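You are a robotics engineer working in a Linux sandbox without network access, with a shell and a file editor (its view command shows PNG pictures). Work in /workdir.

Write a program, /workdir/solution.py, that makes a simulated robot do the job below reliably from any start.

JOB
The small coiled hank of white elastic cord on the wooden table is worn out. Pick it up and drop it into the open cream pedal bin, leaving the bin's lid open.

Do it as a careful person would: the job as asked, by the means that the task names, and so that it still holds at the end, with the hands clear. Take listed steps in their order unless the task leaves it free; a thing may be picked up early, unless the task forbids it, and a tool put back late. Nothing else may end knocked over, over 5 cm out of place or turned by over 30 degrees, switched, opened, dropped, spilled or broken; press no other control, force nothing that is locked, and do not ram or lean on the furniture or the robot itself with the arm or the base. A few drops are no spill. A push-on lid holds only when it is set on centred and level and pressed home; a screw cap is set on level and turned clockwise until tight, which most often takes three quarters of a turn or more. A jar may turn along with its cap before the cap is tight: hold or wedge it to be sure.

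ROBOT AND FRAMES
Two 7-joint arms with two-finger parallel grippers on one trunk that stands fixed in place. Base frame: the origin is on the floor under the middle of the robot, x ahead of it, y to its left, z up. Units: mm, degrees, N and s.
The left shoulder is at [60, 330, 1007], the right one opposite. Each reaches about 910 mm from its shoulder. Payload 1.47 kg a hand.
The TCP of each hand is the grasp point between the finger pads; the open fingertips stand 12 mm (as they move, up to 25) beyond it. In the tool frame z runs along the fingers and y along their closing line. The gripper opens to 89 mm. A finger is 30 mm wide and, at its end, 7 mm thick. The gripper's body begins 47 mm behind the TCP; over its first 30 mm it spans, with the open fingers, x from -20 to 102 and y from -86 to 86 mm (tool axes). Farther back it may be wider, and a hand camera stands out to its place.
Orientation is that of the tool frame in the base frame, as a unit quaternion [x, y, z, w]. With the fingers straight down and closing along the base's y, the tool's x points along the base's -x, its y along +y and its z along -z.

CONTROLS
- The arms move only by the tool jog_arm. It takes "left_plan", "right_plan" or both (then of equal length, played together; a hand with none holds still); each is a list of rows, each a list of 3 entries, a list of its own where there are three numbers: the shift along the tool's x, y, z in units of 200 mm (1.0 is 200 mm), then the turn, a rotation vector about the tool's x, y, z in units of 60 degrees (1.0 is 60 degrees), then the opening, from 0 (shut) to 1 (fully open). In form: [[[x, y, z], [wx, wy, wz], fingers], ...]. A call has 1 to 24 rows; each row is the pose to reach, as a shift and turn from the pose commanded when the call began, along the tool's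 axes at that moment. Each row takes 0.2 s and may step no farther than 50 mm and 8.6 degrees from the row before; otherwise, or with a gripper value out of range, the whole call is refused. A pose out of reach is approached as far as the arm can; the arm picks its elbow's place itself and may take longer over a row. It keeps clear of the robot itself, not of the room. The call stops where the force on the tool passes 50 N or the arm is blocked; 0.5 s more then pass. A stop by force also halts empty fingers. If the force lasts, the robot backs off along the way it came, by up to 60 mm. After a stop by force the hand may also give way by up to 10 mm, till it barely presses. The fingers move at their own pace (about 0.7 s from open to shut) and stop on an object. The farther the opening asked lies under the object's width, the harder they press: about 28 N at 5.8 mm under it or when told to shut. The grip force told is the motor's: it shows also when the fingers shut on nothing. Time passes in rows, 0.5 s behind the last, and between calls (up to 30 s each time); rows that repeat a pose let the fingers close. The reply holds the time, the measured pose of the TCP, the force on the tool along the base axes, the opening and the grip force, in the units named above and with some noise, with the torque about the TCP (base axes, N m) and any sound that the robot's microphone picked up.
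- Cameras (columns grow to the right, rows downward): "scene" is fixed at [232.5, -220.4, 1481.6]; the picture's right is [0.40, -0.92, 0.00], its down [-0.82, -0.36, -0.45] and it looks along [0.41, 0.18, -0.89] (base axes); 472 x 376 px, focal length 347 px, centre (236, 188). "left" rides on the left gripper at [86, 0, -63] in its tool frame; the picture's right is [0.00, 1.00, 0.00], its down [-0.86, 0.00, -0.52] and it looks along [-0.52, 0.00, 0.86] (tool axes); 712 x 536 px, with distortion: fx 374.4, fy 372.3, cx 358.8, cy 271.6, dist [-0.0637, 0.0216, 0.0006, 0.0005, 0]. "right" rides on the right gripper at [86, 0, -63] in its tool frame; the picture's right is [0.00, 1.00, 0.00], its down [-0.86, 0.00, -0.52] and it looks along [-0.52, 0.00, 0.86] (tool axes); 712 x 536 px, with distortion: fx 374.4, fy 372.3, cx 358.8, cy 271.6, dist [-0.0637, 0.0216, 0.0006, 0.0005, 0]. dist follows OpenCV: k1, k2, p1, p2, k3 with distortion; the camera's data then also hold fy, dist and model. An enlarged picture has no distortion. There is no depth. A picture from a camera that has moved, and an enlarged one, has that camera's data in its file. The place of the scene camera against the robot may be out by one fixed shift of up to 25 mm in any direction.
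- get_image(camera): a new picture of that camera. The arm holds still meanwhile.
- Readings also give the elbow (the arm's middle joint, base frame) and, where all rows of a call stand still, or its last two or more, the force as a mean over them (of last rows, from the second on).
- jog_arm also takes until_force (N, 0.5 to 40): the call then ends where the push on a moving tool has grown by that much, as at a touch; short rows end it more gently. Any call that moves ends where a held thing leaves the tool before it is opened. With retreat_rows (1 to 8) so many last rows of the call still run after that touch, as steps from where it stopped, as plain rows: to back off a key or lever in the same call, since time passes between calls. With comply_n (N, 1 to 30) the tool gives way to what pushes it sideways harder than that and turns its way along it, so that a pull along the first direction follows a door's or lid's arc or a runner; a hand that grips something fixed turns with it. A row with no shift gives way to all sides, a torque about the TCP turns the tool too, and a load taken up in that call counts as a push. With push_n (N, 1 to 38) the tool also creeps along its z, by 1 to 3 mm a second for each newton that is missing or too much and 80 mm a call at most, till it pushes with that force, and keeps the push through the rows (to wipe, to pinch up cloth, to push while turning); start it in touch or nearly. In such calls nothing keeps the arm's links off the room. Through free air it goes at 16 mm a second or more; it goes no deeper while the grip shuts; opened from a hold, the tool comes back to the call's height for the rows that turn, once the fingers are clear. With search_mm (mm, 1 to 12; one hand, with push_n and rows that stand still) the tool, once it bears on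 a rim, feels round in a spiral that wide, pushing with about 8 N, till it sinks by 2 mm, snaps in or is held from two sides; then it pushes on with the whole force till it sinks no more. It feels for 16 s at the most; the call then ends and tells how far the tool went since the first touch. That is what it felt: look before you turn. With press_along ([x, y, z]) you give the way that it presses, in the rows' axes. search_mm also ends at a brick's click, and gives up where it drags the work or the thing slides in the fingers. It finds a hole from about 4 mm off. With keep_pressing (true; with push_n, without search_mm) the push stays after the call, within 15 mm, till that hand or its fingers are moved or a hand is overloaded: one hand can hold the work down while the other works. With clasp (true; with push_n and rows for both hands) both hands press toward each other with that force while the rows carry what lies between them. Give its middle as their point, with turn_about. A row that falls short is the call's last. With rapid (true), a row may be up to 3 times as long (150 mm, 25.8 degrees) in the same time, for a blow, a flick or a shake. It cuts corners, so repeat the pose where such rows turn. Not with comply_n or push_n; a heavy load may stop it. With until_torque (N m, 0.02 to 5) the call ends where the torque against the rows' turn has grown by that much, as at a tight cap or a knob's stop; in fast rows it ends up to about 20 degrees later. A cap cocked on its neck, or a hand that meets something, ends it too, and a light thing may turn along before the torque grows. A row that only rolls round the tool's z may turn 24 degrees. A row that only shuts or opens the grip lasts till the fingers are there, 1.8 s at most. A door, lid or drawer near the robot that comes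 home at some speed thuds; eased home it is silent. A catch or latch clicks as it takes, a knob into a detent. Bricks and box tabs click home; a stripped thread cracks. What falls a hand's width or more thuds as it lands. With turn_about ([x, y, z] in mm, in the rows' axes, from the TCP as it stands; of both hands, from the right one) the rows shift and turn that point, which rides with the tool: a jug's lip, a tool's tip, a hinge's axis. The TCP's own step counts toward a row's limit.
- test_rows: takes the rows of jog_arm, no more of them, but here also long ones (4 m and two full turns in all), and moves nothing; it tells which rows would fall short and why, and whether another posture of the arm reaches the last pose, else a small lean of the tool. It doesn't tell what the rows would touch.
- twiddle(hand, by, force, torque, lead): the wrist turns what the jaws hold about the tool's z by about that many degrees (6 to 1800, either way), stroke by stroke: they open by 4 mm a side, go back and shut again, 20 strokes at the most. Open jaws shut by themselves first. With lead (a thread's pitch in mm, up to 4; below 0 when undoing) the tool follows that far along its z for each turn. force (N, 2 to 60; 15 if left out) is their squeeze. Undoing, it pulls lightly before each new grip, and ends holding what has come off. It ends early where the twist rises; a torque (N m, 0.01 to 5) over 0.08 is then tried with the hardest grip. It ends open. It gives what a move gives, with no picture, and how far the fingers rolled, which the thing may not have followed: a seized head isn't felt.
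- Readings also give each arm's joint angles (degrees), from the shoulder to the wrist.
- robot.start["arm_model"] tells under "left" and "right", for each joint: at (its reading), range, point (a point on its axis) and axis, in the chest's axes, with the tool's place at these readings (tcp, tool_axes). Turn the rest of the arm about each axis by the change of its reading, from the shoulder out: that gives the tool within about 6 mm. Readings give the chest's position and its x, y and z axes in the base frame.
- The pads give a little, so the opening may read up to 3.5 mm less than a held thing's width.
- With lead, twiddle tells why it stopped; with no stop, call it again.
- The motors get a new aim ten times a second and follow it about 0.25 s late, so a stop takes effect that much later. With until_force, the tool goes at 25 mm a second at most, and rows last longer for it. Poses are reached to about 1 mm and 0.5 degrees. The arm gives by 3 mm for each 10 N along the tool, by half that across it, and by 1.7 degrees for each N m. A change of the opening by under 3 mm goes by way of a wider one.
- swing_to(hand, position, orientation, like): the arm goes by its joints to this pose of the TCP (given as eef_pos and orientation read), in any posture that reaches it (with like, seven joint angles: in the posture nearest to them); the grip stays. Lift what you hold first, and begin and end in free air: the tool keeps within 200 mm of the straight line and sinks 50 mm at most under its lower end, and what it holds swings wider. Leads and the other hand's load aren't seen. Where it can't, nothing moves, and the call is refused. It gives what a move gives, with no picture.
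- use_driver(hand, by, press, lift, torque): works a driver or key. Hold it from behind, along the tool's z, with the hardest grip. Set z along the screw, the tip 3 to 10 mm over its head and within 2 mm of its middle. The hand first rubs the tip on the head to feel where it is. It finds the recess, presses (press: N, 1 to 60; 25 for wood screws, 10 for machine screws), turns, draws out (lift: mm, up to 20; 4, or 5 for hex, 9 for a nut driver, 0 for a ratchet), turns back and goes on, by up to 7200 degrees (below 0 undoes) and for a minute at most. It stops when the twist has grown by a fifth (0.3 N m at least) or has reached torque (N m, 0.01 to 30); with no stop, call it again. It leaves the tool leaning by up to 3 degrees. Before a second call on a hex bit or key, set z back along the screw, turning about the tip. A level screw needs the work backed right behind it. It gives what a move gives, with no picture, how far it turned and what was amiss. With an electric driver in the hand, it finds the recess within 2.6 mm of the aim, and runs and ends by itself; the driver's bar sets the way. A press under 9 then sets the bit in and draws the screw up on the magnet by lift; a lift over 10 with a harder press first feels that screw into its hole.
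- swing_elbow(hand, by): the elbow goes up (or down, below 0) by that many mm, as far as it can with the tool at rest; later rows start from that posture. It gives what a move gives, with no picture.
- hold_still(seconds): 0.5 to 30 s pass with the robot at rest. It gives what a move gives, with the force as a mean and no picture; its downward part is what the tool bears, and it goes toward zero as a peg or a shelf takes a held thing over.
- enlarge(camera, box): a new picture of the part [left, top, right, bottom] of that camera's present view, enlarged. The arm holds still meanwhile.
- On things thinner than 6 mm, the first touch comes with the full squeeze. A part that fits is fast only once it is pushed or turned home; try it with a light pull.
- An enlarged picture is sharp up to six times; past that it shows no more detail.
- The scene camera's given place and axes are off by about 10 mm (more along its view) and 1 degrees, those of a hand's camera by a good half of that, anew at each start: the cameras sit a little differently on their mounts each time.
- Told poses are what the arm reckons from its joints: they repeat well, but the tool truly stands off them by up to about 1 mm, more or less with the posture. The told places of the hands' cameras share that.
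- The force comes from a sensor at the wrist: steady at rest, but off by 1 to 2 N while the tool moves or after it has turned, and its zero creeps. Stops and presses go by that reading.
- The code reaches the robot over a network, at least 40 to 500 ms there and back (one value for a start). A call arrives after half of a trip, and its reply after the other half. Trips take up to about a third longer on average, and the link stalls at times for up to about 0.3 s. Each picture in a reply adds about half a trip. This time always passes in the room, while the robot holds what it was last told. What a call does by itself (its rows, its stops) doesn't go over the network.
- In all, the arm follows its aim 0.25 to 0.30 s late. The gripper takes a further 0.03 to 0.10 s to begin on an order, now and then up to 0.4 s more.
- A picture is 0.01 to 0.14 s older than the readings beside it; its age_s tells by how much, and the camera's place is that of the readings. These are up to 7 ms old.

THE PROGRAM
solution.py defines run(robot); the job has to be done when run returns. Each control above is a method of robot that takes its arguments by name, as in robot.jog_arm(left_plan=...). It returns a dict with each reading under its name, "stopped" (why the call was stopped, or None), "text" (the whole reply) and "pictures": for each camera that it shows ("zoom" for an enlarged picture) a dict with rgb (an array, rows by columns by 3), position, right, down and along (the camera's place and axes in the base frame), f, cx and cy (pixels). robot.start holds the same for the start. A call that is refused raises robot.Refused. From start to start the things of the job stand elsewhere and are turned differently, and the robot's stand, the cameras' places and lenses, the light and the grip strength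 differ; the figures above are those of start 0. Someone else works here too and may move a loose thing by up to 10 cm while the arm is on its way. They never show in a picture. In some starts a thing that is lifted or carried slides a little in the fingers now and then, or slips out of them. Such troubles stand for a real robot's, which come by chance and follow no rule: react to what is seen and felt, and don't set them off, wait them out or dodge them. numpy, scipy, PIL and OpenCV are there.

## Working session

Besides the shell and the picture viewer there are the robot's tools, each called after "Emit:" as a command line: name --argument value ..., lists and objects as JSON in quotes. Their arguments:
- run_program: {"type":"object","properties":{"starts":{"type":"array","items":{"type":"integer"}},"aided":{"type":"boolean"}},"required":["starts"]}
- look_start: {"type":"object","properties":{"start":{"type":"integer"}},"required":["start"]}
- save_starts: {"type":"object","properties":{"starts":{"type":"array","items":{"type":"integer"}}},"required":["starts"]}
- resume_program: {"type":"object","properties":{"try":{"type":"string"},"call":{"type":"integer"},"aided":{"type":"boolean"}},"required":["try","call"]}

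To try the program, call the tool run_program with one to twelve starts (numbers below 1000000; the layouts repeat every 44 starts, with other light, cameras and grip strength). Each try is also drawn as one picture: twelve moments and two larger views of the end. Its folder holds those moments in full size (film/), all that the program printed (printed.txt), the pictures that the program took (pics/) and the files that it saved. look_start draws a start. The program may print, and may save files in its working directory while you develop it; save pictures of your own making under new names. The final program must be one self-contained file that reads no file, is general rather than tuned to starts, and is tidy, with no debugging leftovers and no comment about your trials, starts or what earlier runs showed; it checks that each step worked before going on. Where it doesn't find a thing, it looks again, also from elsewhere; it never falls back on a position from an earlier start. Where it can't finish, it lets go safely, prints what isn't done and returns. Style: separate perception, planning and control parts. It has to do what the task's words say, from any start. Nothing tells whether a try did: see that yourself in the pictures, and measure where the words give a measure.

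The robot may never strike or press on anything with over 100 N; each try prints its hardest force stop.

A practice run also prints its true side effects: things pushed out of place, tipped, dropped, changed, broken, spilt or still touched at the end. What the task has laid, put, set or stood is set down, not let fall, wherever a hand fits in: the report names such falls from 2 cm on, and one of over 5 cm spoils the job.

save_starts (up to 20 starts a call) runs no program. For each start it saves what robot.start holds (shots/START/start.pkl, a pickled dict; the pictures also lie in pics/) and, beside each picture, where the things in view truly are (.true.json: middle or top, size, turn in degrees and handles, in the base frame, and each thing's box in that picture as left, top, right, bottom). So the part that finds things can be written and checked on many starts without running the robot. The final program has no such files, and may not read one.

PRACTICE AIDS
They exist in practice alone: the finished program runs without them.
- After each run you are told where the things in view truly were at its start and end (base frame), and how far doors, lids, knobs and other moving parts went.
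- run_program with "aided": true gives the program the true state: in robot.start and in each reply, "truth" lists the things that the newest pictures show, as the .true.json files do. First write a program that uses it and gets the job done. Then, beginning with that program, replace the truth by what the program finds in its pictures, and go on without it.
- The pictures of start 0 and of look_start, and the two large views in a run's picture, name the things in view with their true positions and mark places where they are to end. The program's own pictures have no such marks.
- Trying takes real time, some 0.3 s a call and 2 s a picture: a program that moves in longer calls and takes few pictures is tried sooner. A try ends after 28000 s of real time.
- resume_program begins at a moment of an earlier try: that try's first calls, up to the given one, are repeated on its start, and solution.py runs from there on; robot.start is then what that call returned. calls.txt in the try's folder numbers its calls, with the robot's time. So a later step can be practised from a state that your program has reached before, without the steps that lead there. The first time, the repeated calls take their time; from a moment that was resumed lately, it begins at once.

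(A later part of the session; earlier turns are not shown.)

Emit:
run_program --starts '[180,190,156,160,184,195,179,192,189,183,191,201]' --aided true

```text
start 180: the program ran to its end; ended at 299 s after 146 calls; force stops 0; side effects: none; picture: runs/074_start180/film.png
truly, at the start (base frame, mm): elastic cord hank middle [760.0, 83.0, 753.0], turned -160.0 degrees; pedal bin middle [508.0, -185.0, 172.0], turned -131.0 degrees
truly, at the end (base frame, mm): elastic cord hank middle [554.0, -207.0, 27.0], turned -80.0 degrees; pedal bin middle [508.0, -185.0, 172.0], turned -131.0 degrees
truly, parts that move: pedal bin lid turns from 0 (shut) to 94 (open) degrees: 94 at the start, 94 to 94 on the way, 94 at the end; left craft cupboard door turns from 0 (shut) to 108 (open) degrees: 0 at the start, 0 to 0 on the way, 0 at the end
Done: the hank lies in the bin.

start 190: the program ran to its end; ended at 386 s after 226 calls; force stops 0; side effects: none; picture: runs/074_start190/film.png
truly, at the start (base frame, mm): elastic cord hank middle [728.0, 27.0, 753.0], turned 136.0 degrees; pedal bin middle [581.0, -199.0, 172.0], turned -85.0 degrees
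truly, at the end (base frame, mm): elastic cord hank middle [527.0, -206.0, 27.0], turned 106.0 degrees; pedal bin middle [581.0, -199.0, 172.0], turned -85.0 degrees
truly, parts that move: pedal bin lid turns from 0 (shut) to 94 (open) degrees: 94 at the start, 94 to 94 on the way, 94 at the end; left craft cupboard door turns from 0 (shut) to 108 (open) degrees: 0 at the start, 0 to 0 on the way, 0 at the end
Done: the hank lies in the bin.

start 156: the program ran to its end; ended at 395 s after 234 calls; force stops 0; side effects: none; picture: runs/074_start156/film.png
truly, at the start (base frame, mm): elastic cord hank middle [722.0, 100.0, 753.0], turned 99.0 degrees; pedal bin middle [485.0, -338.0, 172.0], turned -56.0 degrees
truly, at the end (base frame, mm): elastic cord hank middle [492.0, -365.0, 26.0], turned -37.0 degrees; pedal bin middle [485.0, -338.0, 172.0], turned -56.0 degrees
truly, parts that move: pedal bin lid turns from 0 (shut) to 94 (open) degrees: 94 at the start, 94 to 94 on the way, 94 at the end; left craft cupboard door turns from 0 (shut) to 108 (open) degrees: 0 at the start, 0 to 0 on the way, 0 at the end
Done: the hank lies in the bin.

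start 160: the program ran to its end; ended at 174 s after 102 calls; force stops 0; side effects: none; picture: runs/074_start160/film.png
truly, at the start (base frame, mm): elastic cord hank middle [783.0, 125.0, 753.0], turned -36.0 degrees; pedal bin middle [381.0, 67.0, 172.0], turned 56.0 degrees
truly, at the end (base frame, mm): elastic cord hank middle [368.0, 23.0, 26.0], turned 115.0 degrees; pedal bin middle [381.0, 67.0, 172.0], turned 56.0 degrees
truly, parts that move: pedal bin lid turns from 0 (shut) to 94 (open) degrees: 94 at the start, 94 to 94 on the way, 94 at the end
Done: the hank lies in the bin.

start 184: the program ran to its end; ended at 237 s after 138 calls; force stops 0; side effects: none; picture: runs/074_start184/film.png
truly, at the start (base frame, mm): elastic cord hank middle [735.0, 210.0, 753.0], turned -162.0 degrees; pedal bin middle [682.0, -163.0, 172.0], turned -65.0 degrees; sponge middle [840.0, -515.0, 816.0]
truly, at the end (base frame, mm): elastic cord hank middle [640.0, -257.0, 26.0], turned 41.0 degrees; pedal bin middle [682.0, -163.0, 172.0], turned -65.0 degrees
truly, parts that move: pedal bin lid turns from 0 (shut) to 94 (open) degrees: 94 at the start, 94 to 94 on the way, 94 at the end; left craft cupboard door turns from 0 (shut) to 108 (open) degrees: 0 at the start, 0 to 0 on the way, 0 at the end
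Done: the hank lies in the bin.

start 195: the program ran to its end; ended at 267 s after 162 calls; force stops 0; side effects: none; picture: runs/074_start195/film.png
truly, at the start (base frame, mm): elastic cord hank middle [798.0, 105.0, 753.0], turned 140.0 degrees; pedal bin middle [560.0, -130.0, 172.0], turned 112.0 degrees
truly, at the end (base frame, mm): elastic cord hank middle [647.0, -97.0, 26.0], turned -78.0 degrees; pedal bin middle [560.0, -130.0, 172.0], turned 112.0 degrees
truly, parts that move: pedal bin lid turns from 0 (shut) to 94 (open) degrees: 94 at the start, 94 to 94 on the way, 94 at the end
Done: the hank lies in the bin.

start 179: the program ran to its end; ended at 168 s after 104 calls; force stops 0; side effects: none; picture: runs/074_start179/film.png
truly, at the start (base frame, mm): elastic cord hank middle [464.0, 632.0, 753.0], turned -26.0 degrees; pedal bin middle [581.0, -58.0, 172.0], turned 77.0 degrees; die press lever middle [584.0, 768.0, 881.0], turned to -0.0 degrees (shut 0.0, open 36.0); tailor's chalk middle [338.0, 808.0, 753.0], turned -25.0 degrees; stiff felt square middle [629.0, 665.0, 751.0], turned -51.0 degrees; cotton square middle [736.0, 502.0, 763.0], its own corners [[590.0, 500.0, 764.0], [726.0, 362.0, 763.0], [868.0, 499.0, 763.0], [732.0, 637.0, 763.0]], 100% lying open
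truly, at the end (base frame, mm): elastic cord hank middle [628.0, -61.0, 27.0], turned -168.0 degrees; pedal bin middle [581.0, -58.0, 172.0], turned 77.0 degrees; die press lever middle [584.0, 768.0, 881.0], turned to -0.0 degrees (shut 0.0, open 36.0); tailor's chalk middle [338.0, 808.0, 753.0], turned -25.0 degrees
truly, parts that move: die press lever turns from 0 (shut) to 36 (open) degrees: -0 at the start, -0 to -0 on the way, -0 at the end; pedal bin lid turns from 0 (shut) to 94 (open) degrees: 94 at the start, 94 to 94 on the way, 94 at the end
Done: the hank lies in the bin.

start 192: the program ran to its end; ended at 298 s after 164 calls; force stops 0; side effects: none; picture: runs/074_start192/film.png
truly, at the start (base frame, mm): elastic cord hank middle [909.0, 168.0, 753.0], turned -164.0 degrees; pedal bin middle [606.0, -255.0, 172.0], turned -69.0 degrees; sponge middle [876.0, -550.0, 816.0]
truly, at the end (base frame, mm): elastic cord hank middle [640.0, -228.0, 26.0], turned -128.0 degrees; pedal bin middle [606.0, -255.0, 172.0], turned -69.0 degrees
truly, parts that move: pedal bin lid turns from 0 (shut) to 94 (open) degrees: 94 at the start, 94 to 94 on the way, 94 at the end; left craft cupboard door turns from 0 (shut) to 108 (open) degrees: 0 at the start, 0 to 0 on the way, 0 at the end
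Done: the hank lies in the bin.

start 189: the program ran to its end; ended at 263 s after 109 calls; force stops 0; side effects: none; picture: runs/074_start189/film.png
truly, at the start (base frame, mm): elastic cord hank middle [759.0, 61.0, 753.0], turned 98.0 degrees; pedal bin middle [729.0, -303.0, 172.0], turned 151.0 degrees
truly, at the end (base frame, mm): elastic cord hank middle [641.0, -262.0, 27.0], turned -4.0 degrees; pedal bin middle [729.0, -303.0, 172.0], turned 151.0 degrees
truly, parts that move: pedal bin lid turns from 0 (shut) to 94 (open) degrees: 93.6 at the start, 93.6 to 93.6 on the way, 93.6 at the end; left craft cupboard door turns from 0 (shut) to 108 (open) degrees: -0 at the start, -0 to -0 on the way, -0 at the end
Done: the hank lies in the bin.

start 183: the program ran to its end; ended at 162 s after 101 calls; force stops 0; side effects: none; picture: runs/074_start183/film.png
truly, at the start (base frame, mm): elastic cord hank middle [790.0, 117.0, 753.0], turned 177.0 degrees; pedal bin middle [438.0, -137.0, 172.0], turned -73.0 degrees
truly, at the end (base frame, mm): elastic cord hank middle [408.0, -41.0, 27.0], turned -64.0 degrees; pedal bin middle [438.0, -137.0, 172.0], turned -73.0 degrees
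truly, parts that move: pedal bin lid turns from 0 (shut) to 94 (open) degrees: 94 at the start, 94 to 94 on the way, 94 at the end
Done: the hank lies in the bin.

start 191: the program ran to its end; ended at 186 s after 103 calls; force stops 0; side effects: none; picture: runs/074_start191/film.png
truly, at the start (base frame, mm): elastic cord hank middle [452.0, 266.0, 753.0], turned 1.0 degrees; pedal bin middle [531.0, -401.0, 172.0], turned 128.0 degrees; cotton square middle [675.0, 34.0, 763.0], its own corners [[571.0, 135.0, 764.0], [569.0, -58.0, 763.0], [766.0, -61.0, 763.0], [768.0, 133.0, 763.0]], 100% lying open; wool pressing mat middle [680.0, 38.0, 756.0], turned -90.0 degrees; die press lever middle [756.0, 330.0, 881.0], turned to -0.0 degrees (shut 0.0, open 36.0); stiff felt square middle [715.0, 225.0, 751.0], turned -96.0 degrees
truly, at the end (base frame, mm): elastic cord hank middle [471.0, -382.0, 26.0], turned 4.0 degrees; pedal bin middle [531.0, -401.0, 172.0], turned 128.0 degrees
truly, parts that move: die press lever turns from 0 (shut) to 36 (open) degrees: -0 at the start, -0 to -0 on the way, -0 at the end; pedal bin lid turns from 0 (shut) to 94 (open) degrees: 94 at the start, 94 to 94 on the way, 94 at the end; left craft cupboard door turns from 0 (shut) to 108 (open) degrees: 0 at the start, 0 to 0 on the way, 0 at the end
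Done: the hank lies in the bin.

start 201: the program ran to its end; ended at 398 s after 222 calls; force stops 0; side effects: none; picture: runs/074_start201/film.png
truly, at the start (base frame, mm): elastic cord hank middle [825.0, 91.0, 753.0], turned -92.0 degrees; pedal bin middle [445.0, 97.0, 172.0], turned 38.0 degrees; cotton square middle [926.0, -100.0, 763.0], its own corners [[924.0, 46.0, 764.0], [786.0, -90.0, 763.0], [923.0, -231.0, 763.0], [1061.0, -96.0, 763.0]], 100% lying open; wool pressing mat middle [932.0, -100.0, 756.0], turned -135.0 degrees
truly, at the end (base frame, mm): elastic cord hank middle [476.0, 67.0, 27.0], turned 5.0 degrees; pedal bin middle [445.0, 97.0, 172.0], turned 38.0 degrees
truly, parts that move: pedal bin lid turns from 0 (shut) to 94 (open) degrees: 94 at the start, 94 to 94 on the way, 94 at the end
Done: the hank lies in the bin.
```

```bash
cd /workdir; for s in 180 190 156 160 184 195 179 192 189 183 191 201; do echo "== $s"; grep -nE "plan_job|stand_by|hand_over|deliver|pick_up|REFUSED|nudge|relay" runs/074_start$s/trace.txt | cut -c1-200; done
```

```text
== 180
78:plan_job(Hank([761.1  85.8 741.7] yaw -160 side 1 sc 0.82), left, [], [], 0) -> Plan(left>right cost 1.44 n 16 Pose([761.1  85.8 768.2] -6 10)..Pose([703.9  76.8 816.8] 66 -30)) STANDBY Pose([633.3
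87:stand_by(right, Handover(entry=Pose(tip=array([ 633.3,  -26.8, 1075. ]), heading=np.float64(66.0), tilt=np.float64(90.0), roll=np.float64(-90.0)), approach=[Pose(tip=array([633.3, -26.8, 852.4]), h
93:stand_by -> True
94:pick_up(left, Hank([754.9  83.  741.7] yaw -160 side 1 sc 0.77), Pose([761.1  85.8 768.2] -6 10), 30.0) ...
121:pick_up -> True
122:hand_over(left, right, Plan(left>right cost 1.44 n 16 Pose([761.1  85.8 768.2] -6 10)..Pose([703.9  76.8 816.8] 66 -30)) STANDBY Pose([633.3 -26.8 852.4] 66 90 r-90) TRAY Pose([712.6  98.4 852.4] 
139:hand_over -> False
162:plan_job(Hank([734.5  82.6 754.4] yaw -150 side 1 sc 0.78), left, [], [], 0) -> Plan(left>right cost 1.49 n 17 Pose([734.5  82.6 780.9] -6 10)..Pose([713.1  78.6 828. ] 72 -30)) STANDBY Pose([643.
171:stand_by(right, Handover(entry=Pose(tip=array([ 643.1,  -27.9, 1075. ]), heading=np.float64(72.0), tilt=np.float64(90.0), roll=np.float64(-90.0)), approach=[Pose(tip=array([643.1, -27.9, 864.9]), 
177:stand_by -> True
178:pick_up(left, Hank([733.9  84.3 754.4] yaw -152 side 1 sc 0.80), Pose([734.5  82.6 780.9] -6 10), 30.0) ...
212:pick_up -> True
213:hand_over(left, right, Plan(left>right cost 1.49 n 17 Pose([734.5  82.6 780.9] -6 10)..Pose([713.1  78.6 828. ] 72 -30)) STANDBY Pose([643.1 -27.9 864.9] 72 90 r-90) TRAY Pose([719.6  99.6 864.9] 
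231:hand_over -> True
232:deliver(right, [20: ..Pose([ 506.  -180.   489.9] 72 90 r-90)]) ...
278:deliver -> True
== 190
70:plan_job(Hank([726.   26.9 749.3] yaw 136 side 1 sc 0.77), left, [], [], 0) -> Plan(left>right cost 1.19 n 30 Pose([726.   26.9 775.8] -72 10)..Pose([732.4 108.1 823.6] 78 -30)) STANDBY Pose([642. 
79:stand_by(right, Handover(entry=Pose(tip=array([ 642. ,  -85.4, 1075. ]), heading=np.float64(71.14285714285714), tilt=np.float64(90.0), roll=np.float64(90.0)), approach=[Pose(tip=array([642. , -85.4
85:stand_by -> True
86:pick_up(left, Hank([726.2  28.5 749.3] yaw 134 side 1 sc 0.82), Pose([726.   26.9 775.8] -72 10), 30.0) ...
118:pick_up -> True
119:hand_over(left, right, Plan(left>right cost 1.19 n 30 Pose([726.   26.9 775.8] -72 10)..Pose([732.4 108.1 823.6] 78 -30)) STANDBY Pose([642.  -85.4 859.8] 71 90 r90) TRAY Pose([736.5 130.4 859.8] 
138:hand_over -> False
161:plan_job(Hank([734.8  20.7 747.8] yaw 140 side -1 sc 0.76), left, [], [], 0) -> Plan(left>right cost 1.09 n 18 Pose([734.8  20.7 774.3] 0 15)..Pose([731.9 110.1 824.7] 78 -30)) STANDBY Pose([642. 
170:stand_by(right, Handover(entry=Pose(tip=array([ 642. ,  -85.4, 1075. ]), heading=np.float64(71.14285714285714), tilt=np.float64(90.0), roll=np.float64(90.0)), approach=[Pose(tip=array([642. , -85.
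176:stand_by -> True
177:pick_up(left, Hank([733.6  18.2 747.8] yaw 136 side -1 sc 0.77), Pose([734.8  20.7 774.3] 0 15), 30.0) ...
216:pick_up -> True
217:hand_over(left, right, Plan(left>right cost 1.09 n 18 Pose([734.8  20.7 774.3] 0 15)..Pose([731.9 110.1 824.7] 78 -30)) STANDBY Pose([642.  -85.4 862.3] 71 90 r90) TRAY Pose([736.5 130.4 862.3] 78
234:hand_over -> False
257:plan_job(Hank([725.1  10.1 755.3] yaw 142 side 1 sc 0.79), left, [], [], 0) -> Plan(left>right cost 1.19 n 29 Pose([725.1  10.1 781.8] -66 10)..Pose([732.4 108.1 830.3] 78 -30)) STANDBY Pose([642.
266:stand_by(right, Handover(entry=Pose(tip=array([ 642. ,  -85.4, 1075. ]), heading=np.float64(71.14285714285714), tilt=np.float64(90.0), roll=np.float64(90.0)), approach=[Pose(tip=array([642. , -85.
272:stand_by -> True
273:pick_up(left, Hank([727.    8.7 755.3] yaw 142 side 1 sc 0.81), Pose([725.1  10.1 781.8] -66 10), 30.0) ...
285:pick_up -> False
308:plan_job(Hank([669.9  91.6 755.2] yaw 134 side 1 sc 0.74), left, [], [], 0) -> Plan(left>right cost 0.78 n 10 Pose([669.9  91.6 781.7] 102 0)..Pose([729.6 100.1 834.2] 78 -30)) STANDBY Pose([661.9
317:stand_by(right, Handover(entry=Pose(tip=array([ 661.9,  -48.6, 1075. ]), heading=np.float64(72.85714285714286), tilt=np.float64(90.0), roll=np.float64(90.0)), approach=[Pose(tip=array([661.9, -48.
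323:stand_by -> True
324:pick_up(left, Hank([671.5  92.9 755.2] yaw 136 side 1 sc 0.77), Pose([669.9  91.6 781.7] 102 0), 30.0) ...
360:pick_up -> True
361:hand_over(left, right, Plan(left>right cost 0.78 n 10 Pose([669.9  91.6 781.7] 102 0)..Pose([729.6 100.1 834.2] 78 -30)) STANDBY Pose([661.9 -48.6 866.5] 73 90 r90) TRAY Pose([736.5 130.4 866.5] 7
379:hand_over -> True
380:deliver(right, [20: ..Pose([ 582.  -196.   491.5] 66 90 r90)]) ...
426:deliver -> True
== 156
70:plan_job(Hank([720.1 101.4 752.5] yaw 98 side 1 sc 0.78), left, [], [], 0) -> Plan(left>right cost 0.77 n 10 Pose([720.1 101.4 779. ] 66 0)..Pose([699.6  20.1 830.9] 72 -30)) STANDBY Pose([665.1 -5
79:stand_by(right, Handover(entry=Pose(tip=array([ 665.1,  -52. , 1075. ]), heading=np.float64(72.0), tilt=np.float64(90.0), roll=np.float64(90.0)), approach=[Pose(tip=array([665.1, -52. , 863.2]), he
85:stand_by -> True
86:pick_up(left, Hank([719.3  98.  752.5] yaw 98 side 1 sc 0.76), Pose([720.1 101.4 779. ] 66 0), 30.0) ...
135:pick_up -> True
136:hand_over(left, right, Plan(left>right cost 0.77 n 10 Pose([720.1 101.4 779. ] 66 0)..Pose([699.6  20.1 830.9] 72 -30)) STANDBY Pose([665.1 -52.  863.2] 72 90 r90) TRAY Pose([709.6  49.6 863.2] 72
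153:hand_over -> False
176:plan_job(Hank([729.8  23.4 754.1] yaw 98 side 1 sc 0.83), left, [], [], 0) -> Plan(right>left cost 1.83 n 27 Pose([729.8  23.4 780.6] 66 15)..Pose([692.8 -17.3 828.9] -72 -30)) STANDBY Pose([651.2
197:stand_by(left, Handover(entry=Pose(tip=array([ 651.2,  109.4, 1075. ]), heading=np.float64(-72.0), tilt=np.float64(90.0), roll=np.float64(90.0)), approach=[Pose(tip=array([651.2, 109.4, 864. ]), h
203:stand_by -> True
204:pick_up(right, Hank([729.4  20.7 754.1] yaw 98 side 1 sc 0.82), Pose([729.8  23.4 780.6] 66 15), 30.0) ...
241:pick_up -> True
242:hand_over(right, left, Plan(right>left cost 1.83 n 27 Pose([729.8  23.4 780.6] 66 15)..Pose([692.8 -17.3 828.9] -72 -30)) STANDBY Pose([651.2 109.4 864. ] -72 90 r90) TRAY Pose([699.6 -39.6 864. ]
260:hand_over -> False
283:plan_job(Hank([723.3  -2.6 752.4] yaw 102 side -1 sc 0.81), right, [], [], 0) -> Plan(left>right cost 1.21 n 25 Pose([723.3  -2.6 778.9] -48 10)..Pose([692.2   8.6 826.4] 72 -30)) STANDBY Pose([ 6
304:stand_by(right, Handover(entry=Pose(tip=array([ 634.4, -102.6, 1075. ]), heading=np.float64(72.0), tilt=np.float64(90.0), roll=np.float64(90.0)), approach=[Pose(tip=array([ 634.4, -102.6,  863. ])
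310:stand_by -> True
311:pick_up(left, Hank([724.9  -1.7 752.4] yaw 98 side -1 sc 0.82), Pose([723.3  -2.6 778.9] -48 10), 30.0) ...
353:pick_up -> True
354:hand_over(left, right, Plan(left>right cost 1.21 n 25 Pose([723.3  -2.6 778.9] -48 10)..Pose([692.2   8.6 826.4] 72 -30)) STANDBY Pose([ 634.4 -102.6  863. ] 72 90 r90) TRAY Pose([699.6  29.6 863.
372:hand_over -> True
373:deliver(right, [22: ..Pose([ 482. -332.  488.] 72 90 r90)]) ...
419:deliver -> True
== 160
70:plan_job(Hank([782.5 123.1 745.9] yaw -34 side 1 sc 0.80), left, [], [], 0) -> Plan(left>right cost 1.12 n 27 Pose([782.5 123.1 772.4] -60 15)..Pose([731.1 139.  821.5] 78 -30)) STANDBY Pose([594.4
79:stand_by(right, Handover(entry=Pose(tip=array([ 594.4,   83. , 1075. ]), heading=np.float64(78.0), tilt=np.float64(90.0), roll=np.float64(90.0)), approach=[Pose(tip=array([594.4,  83. , 857.8]), he
85:stand_by -> True
86:pick_up(left, Hank([779.5 126.9 745.9] yaw -34 side 1 sc 0.78), Pose([782.5 123.1 772.4] -60 15), 30.0) ...
119:pick_up -> True
120:hand_over(left, right, Plan(left>right cost 1.12 n 27 Pose([782.5 123.1 772.4] -60 15)..Pose([731.1 139.  821.5] 78 -30)) STANDBY Pose([594.4  83.  857.8] 78 90 r90) TRAY Pose([736.5 160.4 857.8] 
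139:hand_over -> True
140:deliver(right, [21: ..Pose([382.   68.  482.8] 78 90 r90)]) ...
188:deliver -> True
== 184
70:plan_job(Hank([735.1 210.9 752.5] yaw -162 side 1 sc 0.75), left, [], [], 0) -> Plan(left>right cost 0.82 n 19 Pose([735.1 210.9 779. ] -12 0)..Pose([721.4  92.6 833.6] 72 -30)) STANDBY Pose([702.8
79:stand_by(right, Handover(entry=Pose(tip=array([ 702.8,   11.2, 1075. ]), heading=np.float64(67.2), tilt=np.float64(90.0), roll=np.float64(90.0)), approach=[Pose(tip=array([702.8,  11.2, 867.6]), he
85:stand_by -> True
86:pick_up(left, Hank([733.3 212.6 752.5] yaw -164 side 1 sc 0.80), Pose([735.1 210.9 779. ] -12 0), 30.0) ...
113:pick_up -> True
114:hand_over(left, right, Plan(left>right cost 0.82 n 19 Pose([735.1 210.9 779. ] -12 0)..Pose([721.4  92.6 833.6] 72 -30)) STANDBY Pose([702.8  11.2 867.6] 67 90 r90) TRAY Pose([729.6 119.6 867.6] 7
131:hand_over -> False
154:plan_job(Hank([754.2 138.8 758.8] yaw -144 side 1 sc 0.80), left, [], [], 0) -> Plan(left>right cost 0.76 n 18 Pose([754.2 138.8 785.3] 6 5)..Pose([732.   97.1 833.7] 78 -30)) STANDBY Pose([713.9 
163:stand_by(right, Handover(entry=Pose(tip=array([ 713.9,   10.4, 1075. ]), heading=np.float64(73.2), tilt=np.float64(90.0), roll=np.float64(90.0)), approach=[Pose(tip=array([713.9,  10.4, 869.6]), h
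169:stand_by -> True
170:pick_up(left, Hank([757.  138.7 758.8] yaw -146 side 1 sc 0.83), Pose([754.2 138.8 785.3] 6 5), 30.0) ...
200:pick_up -> True
201:hand_over(left, right, Plan(left>right cost 0.76 n 18 Pose([754.2 138.8 785.3] 6 5)..Pose([732.   97.1 833.7] 78 -30)) STANDBY Pose([713.9  10.4 869.6] 73 90 r90) TRAY Pose([736.5 120.4 869.6] 78 
219:hand_over -> True
220:deliver(right, [18: ..Pose([ 682.  -156.   494.6] 54 90 r90)]) ...
266:deliver -> True
== 195
70:plan_job(Hank([793.7 108.2 741.9] yaw 140 side 1 sc 0.78), left, [], [], 0) -> Plan(left>right cost 1.81 n 28 Pose([793.7 108.2 768.4] -66 25)..Pose([732.9 149.8 816.4] 78 -30)) STANDBY Pose([673.9
79:stand_by(right, Handover(entry=Pose(tip=array([ 673.9,   36.3, 1075. ]), heading=np.float64(81.42857142857143), tilt=np.float64(90.0), roll=np.float64(90.0)), approach=[Pose(tip=array([673.9,  36.3
85:stand_by -> True
86:pick_up(left, Hank([795.8 109.  741.9] yaw 136 side 1 sc 0.76), Pose([793.7 108.2 768.4] -66 25), 30.0) ...
122:pick_up -> True
123:hand_over(left, right, Plan(left>right cost 1.81 n 28 Pose([793.7 108.2 768.4] -66 25)..Pose([732.9 149.8 816.4] 78 -30)) STANDBY Pose([673.9  36.3 853.3] 81 90 r90) TRAY Pose([736.5 170.4 853.3] 
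141:hand_over -> False
176:plan_job(Hank([683.7 119.4 755.1] yaw -40 side -1 sc 0.79), left, [], [], 0) -> Plan(left>right cost 1.01 n 19 Pose([683.7 119.4 781.6] -12 0)..Pose([730.8 140.6 832.1] 78 -30)) STANDBY Pose([649.
185:stand_by(right, Handover(entry=Pose(tip=array([ 649.9,    3.4, 1075. ]), heading=np.float64(83.14285714285714), tilt=np.float64(90.0), roll=np.float64(90.0)), approach=[Pose(tip=array([649.9,   3.
191:stand_by -> True
192:pick_up(left, Hank([685.6 118.1 755.1] yaw -32 side -1 sc 0.82), Pose([683.7 119.4 781.6] -12 0), 30.0) ...
230:pick_up -> True
231:hand_over(left, right, Plan(left>right cost 1.01 n 19 Pose([683.7 119.4 781.6] -12 0)..Pose([730.8 140.6 832.1] 78 -30)) STANDBY Pose([649.9   3.4 864.8] 83 90 r90) TRAY Pose([736.5 170.4 864.8] 7
249:hand_over -> True
250:deliver(right, [19: ..Pose([ 554.  -128.   539.8] 90 90 r90)]) ...
297:deliver -> True
== 179
70:plan_job(Hank([461.1 633.8 752.2] yaw -24 side 1 sc 0.81), left, [], [], 0) -> Plan(left>right cost 0.72 n 14 Pose([461.1 633.8 778.7] 126 10)..Pose([532.4 398.5 826.7] 78 -30)) STANDBY Pose([527.5
79:stand_by(right, Handover(entry=Pose(tip=array([ 527.5,  311.2, 1075. ]), heading=np.float64(78.0), tilt=np.float64(90.0), roll=np.float64(90.0)), approach=[Pose(tip=array([527.5, 311.2, 863.3]), he
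85:stand_by -> True
86:pick_up(left, Hank([464.1 631.4 752.2] yaw -28 side 1 sc 0.84), Pose([461.1 633.8 778.7] 126 10), 30.0) ...
124:pick_up -> True
125:hand_over(left, right, Plan(left>right cost 0.72 n 14 Pose([461.1 633.8 778.7] 126 10)..Pose([532.4 398.5 826.7] 78 -30)) STANDBY Pose([527.5 311.2 863.3] 78 90 r90) TRAY Pose([536.5 420.4 863.3] 
143:hand_over -> True
144:deliver(right, [23: ..Pose([578.  -56.  488.3] 78 90 r90)]) ...
190:deliver -> True
== 192
70:plan_job(Hank([906.6 168.  747.6] yaw -162 side 1 sc 0.81), left, [], [], 0) -> Plan(left>right cost 2.70 n 20 Pose([906.6 168.  774.1] -12 45)..Pose([714.   50.7 820.5] 72 -30)) STANDBY Pose([669.
96:plan_job(Hank([844.4 208.4 751.5] yaw -180 side 1 sc 0.80), left, [], [], 0) -> Plan(left>right cost 1.65 n 23 Pose([844.4 208.4 778. ] -30 25)..Pose([713.9  50.3 821.9] 72 -30)) STANDBY Pose([669.
105:stand_by(right, Handover(entry=Pose(tip=array([ 669.4,  -72.1, 1075. ]), heading=np.float64(68.57142857142857), tilt=np.float64(90.0), roll=np.float64(90.0)), approach=[Pose(tip=array([669.4, -72.
111:stand_by -> True
112:pick_up(left, Hank([844.4 209.4 751.5] yaw 178 side 1 sc 0.83), Pose([844.4 208.4 778. ] -30 25), 30.0) ...
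145:pick_up -> True
146:hand_over(left, right, Plan(left>right cost 1.65 n 23 Pose([844.4 208.4 778. ] -30 25)..Pose([713.9  50.3 821.9] 72 -30)) STANDBY Pose([669.4 -72.1 860. ] 69 90 r90) TRAY Pose([719.6  69.6 860. ] 
163:hand_over -> False
198:plan_job(Hank([722.5  92.1 750.5] yaw -102 side -1 sc 0.79), left, [], [], 0) -> Plan(left>right cost 0.96 n 10 Pose([722.5  92.1 777. ] 102 0)..Pose([709.6  41.1 828.6] 72 -30)) STANDBY Pose([683
207:stand_by(right, Handover(entry=Pose(tip=array([ 683.7,  -34.6, 1075. ]), heading=np.float64(70.28571428571429), tilt=np.float64(90.0), roll=np.float64(90.0)), approach=[Pose(tip=array([683.7, -34.
213:stand_by -> True
214:pick_up(left, Hank([724.9  87.6 750.5] yaw -102 side -1 sc 0.78), Pose([722.5  92.1 777. ] 102 0), 30.0) ...
248:pick_up -> True
249:hand_over(left, right, Plan(left>right cost 0.96 n 10 Pose([722.5  92.1 777. ] 102 0)..Pose([709.6  41.1 828.6] 72 -30)) STANDBY Pose([683.7 -34.6 861.4] 70 90 r90) TRAY Pose([719.6  69.6 861.4] 7
267:hand_over -> True
268:deliver(right, [20: ..Pose([ 598.  -260.   486.4] 60 90 r90)]) ...
314:deliver -> True
== 189
70:plan_job(Hank([757.   61.8 751. ] yaw 98 side 1 sc 0.82), left, [], [], 0) -> Plan(left>right cost 3.16 n 15 Pose([757.   61.8 777.5] 42 20)..Pose([702.9  18.6 824.5] 72 -30)) STANDBY Pose([ 692.9 
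96:plan_job(Hank([792.9  14.9 749.8] yaw 122 side 1 sc 0.81), left, [], [], 0) -> Plan(left>right cost 3.76 n 28 Pose([792.9  14.9 776.3] -72 35)..Pose([684.2   9.  824.8] 66 -30)) STANDBY Pose([ 676.
105:stand_by(right, Handover(entry=Pose(tip=array([ 676. , -110.7, 1075. ]), heading=np.float64(52.0), tilt=np.float64(90.0), roll=np.float64(-90.0)), approach=[Pose(tip=array([ 676. , -110.7,  860.5]
111:stand_by -> True
112:pick_up(left, Hank([794.3  15.4 749.8] yaw 120 side 1 sc 0.84), Pose([792.9  14.9 776.3] -72 35), 30.0) ...
144:pick_up -> True
145:hand_over(left, right, Plan(left>right cost 3.76 n 28 Pose([792.9  14.9 776.3] -72 35)..Pose([684.2   9.  824.8] 66 -30)) STANDBY Pose([ 676.  -110.7  860.5] 52 90 r-90) TRAY Pose([692.6  28.4 860
164:hand_over -> True
165:deliver(right, [16: ..Pose([ 699.5 -261.   610.5] 24 90 r-90)]) ...
210:deliver -> True
== 183
70:plan_job(Hank([786.3 118.7 751.8] yaw 178 side 1 sc 0.82), left, [], [], 0) -> Plan(left>right cost 2.51 n 22 Pose([786.3 118.7 778.3] -30 15)..Pose([732.7 159.4 826.2] 78 -30)) STANDBY Pose([628.6
79:stand_by(right, Handover(entry=Pose(tip=array([ 628.6,   32. , 1075. ]), heading=np.float64(78.0), tilt=np.float64(90.0), roll=np.float64(90.0)), approach=[Pose(tip=array([628.6,  32. , 863.2]), he
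85:stand_by -> True
86:pick_up(left, Hank([789.1 119.  751.8] yaw 178 side 1 sc 0.84), Pose([786.3 118.7 778.3] -30 15), 30.0) ...
120:pick_up -> True
121:hand_over(left, right, Plan(left>right cost 2.51 n 22 Pose([786.3 118.7 778.3] -30 15)..Pose([732.7 159.4 826.2] 78 -30)) STANDBY Pose([628.6  32.  863.2] 78 90 r90) TRAY Pose([736.5 180.4 863.2] 
139:hand_over -> True
140:deliver(right, [22: ..Pose([ 442.  -128.   488.2] 78 90 r90)]) ...
186:deliver -> True
== 191
70:plan_job(Hank([446.5 270.1 747.5] yaw 0 side 1 sc 0.83), left, [], [], 0) -> Plan(left>right cost 0.93 n 12 Pose([446.5 270.1 774. ] -24 0)..Pose([451.8 271.6 824.9] 24 -30)) STANDBY Pose([457.3  7
79:stand_by(right, Handover(entry=Pose(tip=array([ 457.3,   77.6, 1075. ]), heading=np.float64(9.6), tilt=np.float64(90.0), roll=np.float64(90.0)), approach=[Pose(tip=array([457.3,  77.6, 858.5]), hea
85:stand_by -> True
86:pick_up(left, Hank([446.8 269.5 747.5] yaw 0 side 1 sc 0.77), Pose([446.5 270.1 774. ] -24 0), 30.0) ...
123:pick_up -> True
124:hand_over(left, right, Plan(left>right cost 0.93 n 12 Pose([446.5 270.1 774. ] -24 0)..Pose([451.8 271.6 824.9] 24 -30)) STANDBY Pose([457.3  77.6 858.5] 10 90 r90) TRAY Pose([478.4 282.6 858.5] 2
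142:hand_over -> True
143:deliver(right, [28: ..Pose([ 575.  -408.   483.5] -30 90 r90)]) ...
189:deliver -> True
== 201
70:plan_job(Hank([824.1  96.3 751.9] yaw -90 side 1 sc 0.80), left, [], [], 0) -> Plan(left>right cost 3.11 n 17 Pose([824.1  96.3 778.4] 30 35)..Pose([732.1  90.8 823. ] 78 -30)) STANDBY Pose([694.9 
96:plan_job(Hank([840.1 174.1 749.6] yaw -58 side 1 sc 0.82), left, [], [], 0) -> Plan(left>right cost 3.12 n 29 Pose([840.1 174.1 776.1] -60 35)..Pose([732.3  90.9 822.8] 78 -30)) STANDBY Pose([603.7
105:stand_by(right, Handover(entry=Pose(tip=array([ 603.7,   68.5, 1075. ]), heading=np.float64(78.0), tilt=np.float64(90.0), roll=np.float64(90.0)), approach=[Pose(tip=array([603.7,  68.5, 860.9]), h
111:stand_by -> True
112:pick_up(left, Hank([841.7 171.1 749.6] yaw -58 side 1 sc 0.87), Pose([840.1 174.1 776.1] -60 35), 30.0) ...
147:pick_up -> True
148:hand_over(left, right, Plan(left>right cost 3.12 n 29 Pose([840.1 174.1 776.1] -60 35)..Pose([732.3  90.9 822.8] 78 -30)) STANDBY Pose([603.7  68.5 860.9] 78 90 r90) TRAY Pose([736.5 110.4 860.9] 
166:hand_over -> False
189:plan_job(Hank([825.8 182.6 753.8] yaw -14 side 1 sc 0.81), left, [], [], 0) -> Plan(left>right cost 1.28 n 26 Pose([825.8 182.6 780.3] -42 20)..Pose([731.2  89.  829.3] 78 -30)) STANDBY Pose([603.
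198:stand_by(right, Handover(entry=Pose(tip=array([ 603.7,   68.5, 1075. ]), heading=np.float64(78.0), tilt=np.float64(90.0), roll=np.float64(90.0)), approach=[Pose(tip=array([603.7,  68.5, 865.1]), h
204:stand_by -> True
205:pick_up(left, Hank([827.4 180.7 753.8] yaw -12 side 1 sc 0.85), Pose([825.8 182.6 780.3] -42 20), 30.0) ...
244:pick_up -> True
245:hand_over(left, right, Plan(left>right cost 1.28 n 26 Pose([825.8 182.6 780.3] -42 20)..Pose([731.2  89.  829.3] 78 -30)) STANDBY Pose([603.7  68.5 865.1] 78 90 r90) TRAY Pose([736.5 110.4 865.1] 
263:hand_over -> False
298:plan_job(Hank([741.3  28.2 753.8] yaw -38 side -1 sc 0.82), left, [], [], 0) -> Plan(left>right cost 0.81 n 20 Pose([741.3  28.2 780.3] -6 10)..Pose([731.7  86.  830.5] 78 -30)) STANDBY Pose([694.
307:stand_by(right, Handover(entry=Pose(tip=array([ 694.9,  -85.2, 1075. ]), heading=np.float64(78.0), tilt=np.float64(90.0), roll=np.float64(90.0)), approach=[Pose(tip=array([694.9, -85.2, 864.9]), h
313:stand_by -> True
314:pick_up(left, Hank([740.1  25.1 753.8] yaw -32 side -1 sc 0.86), Pose([741.3  28.2 780.3] -6 10), 30.0) ...
348:pick_up -> True
349:hand_over(left, right, Plan(left>right cost 0.81 n 20 Pose([741.3  28.2 780.3] -6 10)..Pose([731.7  86.  830.5] 78 -30)) STANDBY Pose([694.9 -85.2 864.9] 78 90 r90) TRAY Pose([736.5 110.4 864.9] 7
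367:hand_over -> True
368:deliver(right, [20: ..Pose([446.  104.  489.9] 78 90 r90)]) ...
416:deliver -> True
```

```bash
cd /workdir && cat dev/dbg.py; sed -n 1,60p runs/074_start160/trace.txt | cut -c1-220
```

```text
# ======================= DEBUG (not part of the final program)
import pickle, time
np.set_printoptions(precision=1, suppress=True, linewidth=200)
_LOG=[]; _TR=open('trace.txt','w')
def _t(*a): print(*a,file=_TR,flush=True)
def _short(v):
    if isinstance(v,Hank): return f'Hank({v.centre} yaw {wrap(v.yaw):.0f} side {v.side} sc {v.score:.2f})'
    if isinstance(v,Pose): return f'Pose({v.tip} {v.heading:.0f} {v.tilt:.0f}'+(f' r{v.roll:.0f})' if v.roll else ')')
    if isinstance(v,Plan): return f'Plan({v.hand}>{v.next_hand} cost {v.cost:.2f} n {len(v.poses)} {_short(v.poses[0])}..{_short(v.poses[-1])})'+(f' STANDBY {_short(v.handover.approach[0])} TRAY {_short(v.handover.carry[0])} END {_short(v.handover.carry[-1])}' if v.handover else '')
    if isinstance(v,Bin): return f'Bin({v.centre} {v.lid_side})'
    if isinstance(v,Arm): return v.hand
    if isinstance(v,(list,tuple)): return '['+', '.join(_short(x) for x in v)+']' if len(v)<4 else f'[{len(v)}: ..{_short(v[-1])}]'
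    if isinstance(v,np.ndarray): return str(v) if v.size<8 else f'arr{v.shape}'
    if isinstance(v,(float,np.floating)): return f'{v:.1f}'
    if isinstance(v,(View,Terrain,Job)): return ''
    return str(v)
_D=[0]
def _trace(f,name,pre=False,keep=False):
    def g(*a,**k):
        s=f"{'  '*_D[0]}{name}({', '.join(x for x in map(_short,a) if x)})"
        if pre: _t(s+' ...')
        _D[0]+=1
        try: r=f(*a,**k)
        finally: _D[0]-=1
        _t((f"{'  '*_D[0]}{name}" if pre else s)+' -> '+_short(r))
        if keep: _LOG.append((name,[x.__dict__ if isinstance(x,(Hank,Terrain)) else None for x in a][0:1],None))
        return r
    return g
for _n in ['find_hank','confirm_bin','bin_mouths','plan_job','plan_travel','table_level','band_shows_in','cord_has_come_into']: globals()[_n]=_trace(globals()[_n],_n)
for _n in ['survey','find_bin','look_for_hank','reach_for','stand_by','pick_up','nudge','relay','hand_over','deliver','bin_is_in_place','shows_in_bin']: setattr(Job,_n,_trace(getattr(Job,_n),_n,True))
for _n in ['follow','swing','touch_down','pinch','holds','let_go','set_down']: setattr(Arm,_n,_trace(getattr(Arm,_n),_n))
class _Spy:
    def __init__(s,r): s.r=r; s.start=r.start; s.Refused=r.Refused; s.n=0; s.last={k:v for k,v in r.start.items() if k!='pictures'}
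    def __getattr__(s,name):
        def call(**k):
            s.n+=1
            try: L=getattr(s.r,name)(**k)
            except s.r.Refused as e: _t('  '*_D[0]+f'#{s.n} {name} REFUSED {e}'); raise
            if name in('get_image','enlarge'):
                _LOG.append((s.n,name,k,L,s.last)); _t('  '*_D[0]+f"#{s.n} {name} {k} "+' '.join(f"T[{t['name'][:3]} {t.get('centre')} {t.get('yaw')}]" for t in L.get('truth',[]) if t['name'][:3] in('ela','ped')))
            else:
                s.last={a:b for a,b in L.items() if a!='pictures'}
                h=s.h=k.get('hand') or ([a[:-5] for a in sorted(k) if a.endswith('_plan')]+[s.__dict__.get('h','left')])[0]
                ex=[l for l in L['text'].split('\n') if not l.startswith(('left_','right_','chest','time_s')) and 'joints allow' not in l]
                _t('  '*_D[0]+f"#{s.n} t{L['time_s']} {name} {h} n{len(k.get(h+'_plan',[]))} {L[h+'_eef_pos']} ask {k[h+'_plan'][-1][2]*88.9 if h+'_plan' in k else 0:.1f} gap {L[h+'_finger_gap']} gf {L[h+'_grip_force']} F {L[h+'_force']} el {np.round(L[h+'_elbow'])} q {np.round(L[h+'_joint angles']).astype(int)} {(L['stopped'] or '')[:70]} {[e for e in ex if not e.startswith('stopped')] or ''}"+(f" || right {L['right_eef_pos']} F {L['right_force']} q {np.round(L['right_joint angles']).astype(int)}" if 'left_plan' in k and 'right_plan' in k else ''))
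            return L
        return call
_run=run
def run(robot):
    try: _run(_Spy(robot))
    finally: pickle.dump(_LOG,open('log.pkl','wb'))
_PL=[]; _pj=plan_job
def plan_job(hank,terrain,*a):
    p=_pj(hank,terrain,*a)
    _PL.append(dict(hank=dict(hank.__dict__),terrain={k:v for k,v in terrain.__dict__.items() if k not in('bin','_sphere_floors')},bin=dict(terrain.bin.__dict__),args=[a[0]],poses=p and [dict(q.__dict__) for q in p.poses]))
    pickle.dump(_PL,open('plans.pkl','wb')); return p
#1 t1.4 jog_arm left n3 [418.7, 324.6, 1042.6] ask 55.0 gap 54.8 gf 0.1 F [0.0, 0.1, -0.1] el [  17.  469. 1267.] q [  58  -36  -44  126  -24   82 -156]  
  #2 t2.5 jog_arm left n2 [418.5, 324.3, 1101.1] ask 55.0 gap 54.8 gf 0.0 F [-0.3, -0.2, 0.0] el [  22.  460. 1272.] q [  59  -34  -41  116  -22   91 -157]  
follow(left, [Pose([ 418.8  325.  1075. ] -180 -0)]) -> True
#3 t4.2 jog_arm right n3 [438.7, -146.8, 992.8] ask 55.0 gap 54.8 gf 0.2 F [-0.2, -0.1, 0.1] el [  79. -367. 1302.] q [  67  -13  -38  123   -9   67 -147]  
  #4 t5.5 jog_arm right n3 [438.6, -147.4, 1100.6] ask 55.0 gap 54.8 gf 0.2 F [0.0, 0.4, 0.0] el [  76. -368. 1302.] q [  66  -14  -35  107   -8   85 -147]  
follow(right, [Pose([ 438.6 -146.8 1075. ] 180 0)]) -> True
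find_bin() ...
    #5 t9.4 swing_to left n0 [329.8, 599.7, 1100.4] ask 0.0 gap 54.8 gf 0.1 F [2.6, 1.4, 0.1] el [  28.  302. 1302.] q [-43 -18  -2 114   0  85   0]  
  swing(left, Pose([ 330.  600. 1075.] 45 0)) -> True
    #6 t13.1 swing_to right n0 [329.4, -600.3, 1100.2] ask 0.0 gap 54.8 gf 0.1 F [-1.4, -0.1, 4.7] el [  28. -301. 1301.] q [-44 -19  -1 114   0  84   1]  
  swing(right, Pose([ 330. -600. 1075.] -45 0)) -> True
  #7 get_image {'camera': 'scene'} T[ela [783.0, 125.0, 753.0] -36.0] T[ped [381.0, 67.0, 172.0] 56.0]
  bin_mouths([650.   0.   0.], 800.0, 0.3) -> [[358.  60. 345.]]
  survey(left, [358.  60. 345.]) ...
      #8 t15.8 swing_to left n0 [331.7, 123.8, 1096.7] ask 0.0 gap 54.8 gf 0.1 F [2.9, 1.5, 0.1] el [ -99.  445. 1231.] q [ 36 -51   0 147   4  54  -8]  
    swing(left, Pose([ 341.1  115.8 1075. ] -42 30)) -> True
    #9 t17.6 hold_still left n0 [332.1, 124.1, 1096.9] ask 0.0 gap 54.8 gf 0.1 F [2.6, 1.6, 0.1] el [ -99.  445. 1231.] q [ 36 -51   0 147   4  54  -8]  
    #10 get_image {'camera': 'left'} T[ela [783.0, 125.0, 753.0] -36.0] T[ped [381.0, 67.0, 172.0] 56.0]
      #11 t19.1 jog_arm left n2 [290.7, 80.5, 1096.9] ask 55.0 gap 54.8 gf 0.1 F [2.4, 1.4, 0.4] el [-103.  447. 1226.] q [ 38 -53   8 148   6  54   0]  
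    follow(left, [Pose([ 300.8   71.3 1075. ] -42 30)]) -> True
    #12 t20.9 hold_still left n0 [290.6, 80.4, 1096.8] ask 0.0 gap 54.8 gf 0.0 F [2.7, 1.5, 0.0] el [-103.  448. 1226.] q [ 38 -53   8 148   6  54   0]  
    #13 get_image {'camera': 'left'} T[ela [783.0, 125.0, 753.0] -36.0] T[ped [381.0, 67.0, 172.0] 56.0]
  survey -> [, arr(172469, 3)]
  bin_mouths([358.  60. 345.], 400, 0.5) -> [[382.  68. 345.]]
  confirm_bin([382.  68. 345.], arr(172469, 3)) -> Bin([382.  68. 345.] 147.0)
  survey(left, [382.  68. 345.]) ...
      #14 t23.7 swing_to left n0 [351.2, 130.3, 1097.0] ask 0.0 gap 54.8 gf 0.0 F [2.7, 1.4, 0.2] el [ -94.  433. 1240.] q [ 34 -49  -1 146   3  53  -8]  
    swing(left, Pose([ 362.2  122.8 1075. ] -39 30)) -> True
    #15 t25.5 hold_still left n0 [351.2, 130.3, 1097.0] ask 0.0 gap 54.8 gf 0.0 F [2.5, 1.6, 0.3] el [ -94.  433. 1240.] q [ 34 -49  -1 146   3  53  -8]  
    #16 get_image {'camera': 'left'} T[ela [783.0, 125.0, 753.0] -36.0] T[ped [381.0, 67.0, 172.0] 56.0]
      #17 t26.9 jog_arm left n2 [314.0, 84.5, 1096.9] ask 55.0 gap 54.8 gf 0.1 F [2.9, 1.7, 0.1] el [ -97.  432. 1238.] q [ 35 -49   8 146   6  53   0]  
    follow(left, [Pose([ 324.3   76.3 1075. ] -39 30)]) -> True
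    #18 t29.0 hold_still left n0 [314.2, 84.4, 1096.1] ask 0.0 gap 54.8 gf 0.0 F [2.7, 1.5, 0.1] el [ -97.  432. 1238.] q [ 35 -49   8 146   6  53   0]  
    #19 get_image {'camera': 'left'} T[ela [783.0, 125.0, 753.0] -36.0] T[ped [381.0, 67.0, 172.0] 56.0]
  survey -> [, arr(145946, 3)]
  #20 t31.6 hold_still left n0 [314.2, 84.4, 1096.2] ask 0.0 gap 54.8 gf 0.2 F [2.6, 1.5, 0.2] el [ -97.  432. 1238.] q [ 35 -49   8 146   6  53   0]  
  #21 get_image {'camera': 'left'} T[ela [783.0, 125.0, 753.0] -36.0] T[ped [381.0, 67.0, 172.0] 56.0]
  #22 enlarge {'camera': 'left', 'box': [274, 202, 423, 314]} T[ela [783.0, 125.0, 753.0] -36.0] T[ped [381.0, 67.0, 172.0] 56.0]
find_bin -> None
look_for_hank() ...
    #23 t35.5 swing_to left n0 [330.6, 599.6, 1100.0] ask 0.0 gap 54.8 gf 0.0 F [2.6, 1.5, -0.4] el [  27.  301. 1301.] q [-43 -18  -2 114   0  84   1]  
  swing(left, Pose([ 330.  600. 1075.] 45 0)) -> True
  #24 get_image {'camera': 'scene'} T[ela [783.0, 125.0, 753.0] -36.0] T[ped [381.0, 67.0, 172.0] 56.0]
  #25 enlarge {'camera': 'scene', 'box': [231, 267, 310, 330]} T[ela [783.0, 125.0, 753.0] -36.0] T[ped [381.0, 67.0, 172.0] 56.0]
  find_hank([768. 120. 750.], 40) -> Hank([767.9 116.5 750. ] yaw -34 side 1 sc 0.83)
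  survey(left, [767.9 116.5 750. ]) ...
      #26 t38.3 swing_to left n0 [717.4, 162.0, 1096.2] ask 0.0 gap 54.8 gf 0.0 F [3.6, 1.5, -0.2] el [ 195.  299. 1271.] q [12 18  2 85  1 48 -3]  
    swing(left, Pose([ 728.7  159.6 1075. ] -17 30)) -> True
    #27 t40.1 hold_still left n0 [717.0, 162.5, 1097.2] ask 0.0 gap 54.8 gf 0.0 F [2.7, 1.7, 0.0] el [ 194.  299. 1271.] q [12 17  2 85  1 47 -3]  
    #28 get_image {'camera': 'left'} T[ela [783.0, 125.0, 753.0] -36.0] T[ped [381.0, 67.0, 172.0] 56.0]
      #29 t42.3 jog_arm left n2 [698.5, 107.2, 1097.0] ask 55.0 gap 54.8 gf 0.0 F [2.7, 1.8, 0.1] el [ 189.  288. 1272.] q [17 17  3 86 -3 47  4]  
    follow(left, [Pose([ 711.4  102.2 1075. ] -17 30)]) -> True
    #30 t44.1 hold_still left n0 [698.9, 107.4, 1096.9] ask 0.0 gap 54.8 gf 0.1 F [2.8, 1.7, 0.2] el [ 189.  288. 1272.] q [17 17  3 86 -3 47  4]  
    #31 get_image {'camera': 'left'} T[ela [783.0, 125.0, 753.0] -36.0] T[ped [381.0, 67.0, 172.0] 56.0]
  survey -> [, arr(231576, 3)]
  find_hank([767.9 116.5 750. ], 400) -> Hank([781.9 122.9 750. ] yaw -34 side 1 sc 0.81)
  find_hank([781.9 122.9 745.9], 60) -> Hank([782.5 123.1 745.9] yaw -34 side 1 sc 0.80)
  table_level(arr(231576, 3), Hank([782.5 123.1 745.9] yaw -34 side 1 sc 0.80)) -> 743.4
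  survey(left, [557.9 153.4 717.9]) ...
      #32 t47.2 swing_to left n0 [509.0, 203.5, 1096.7] ask 0.0 gap 54.8 gf 0.0 F [2.4, 1.9, 0.0] el [ -11.  348. 1296.] q [ 15 -24   0 131   4  43  -7]  
```

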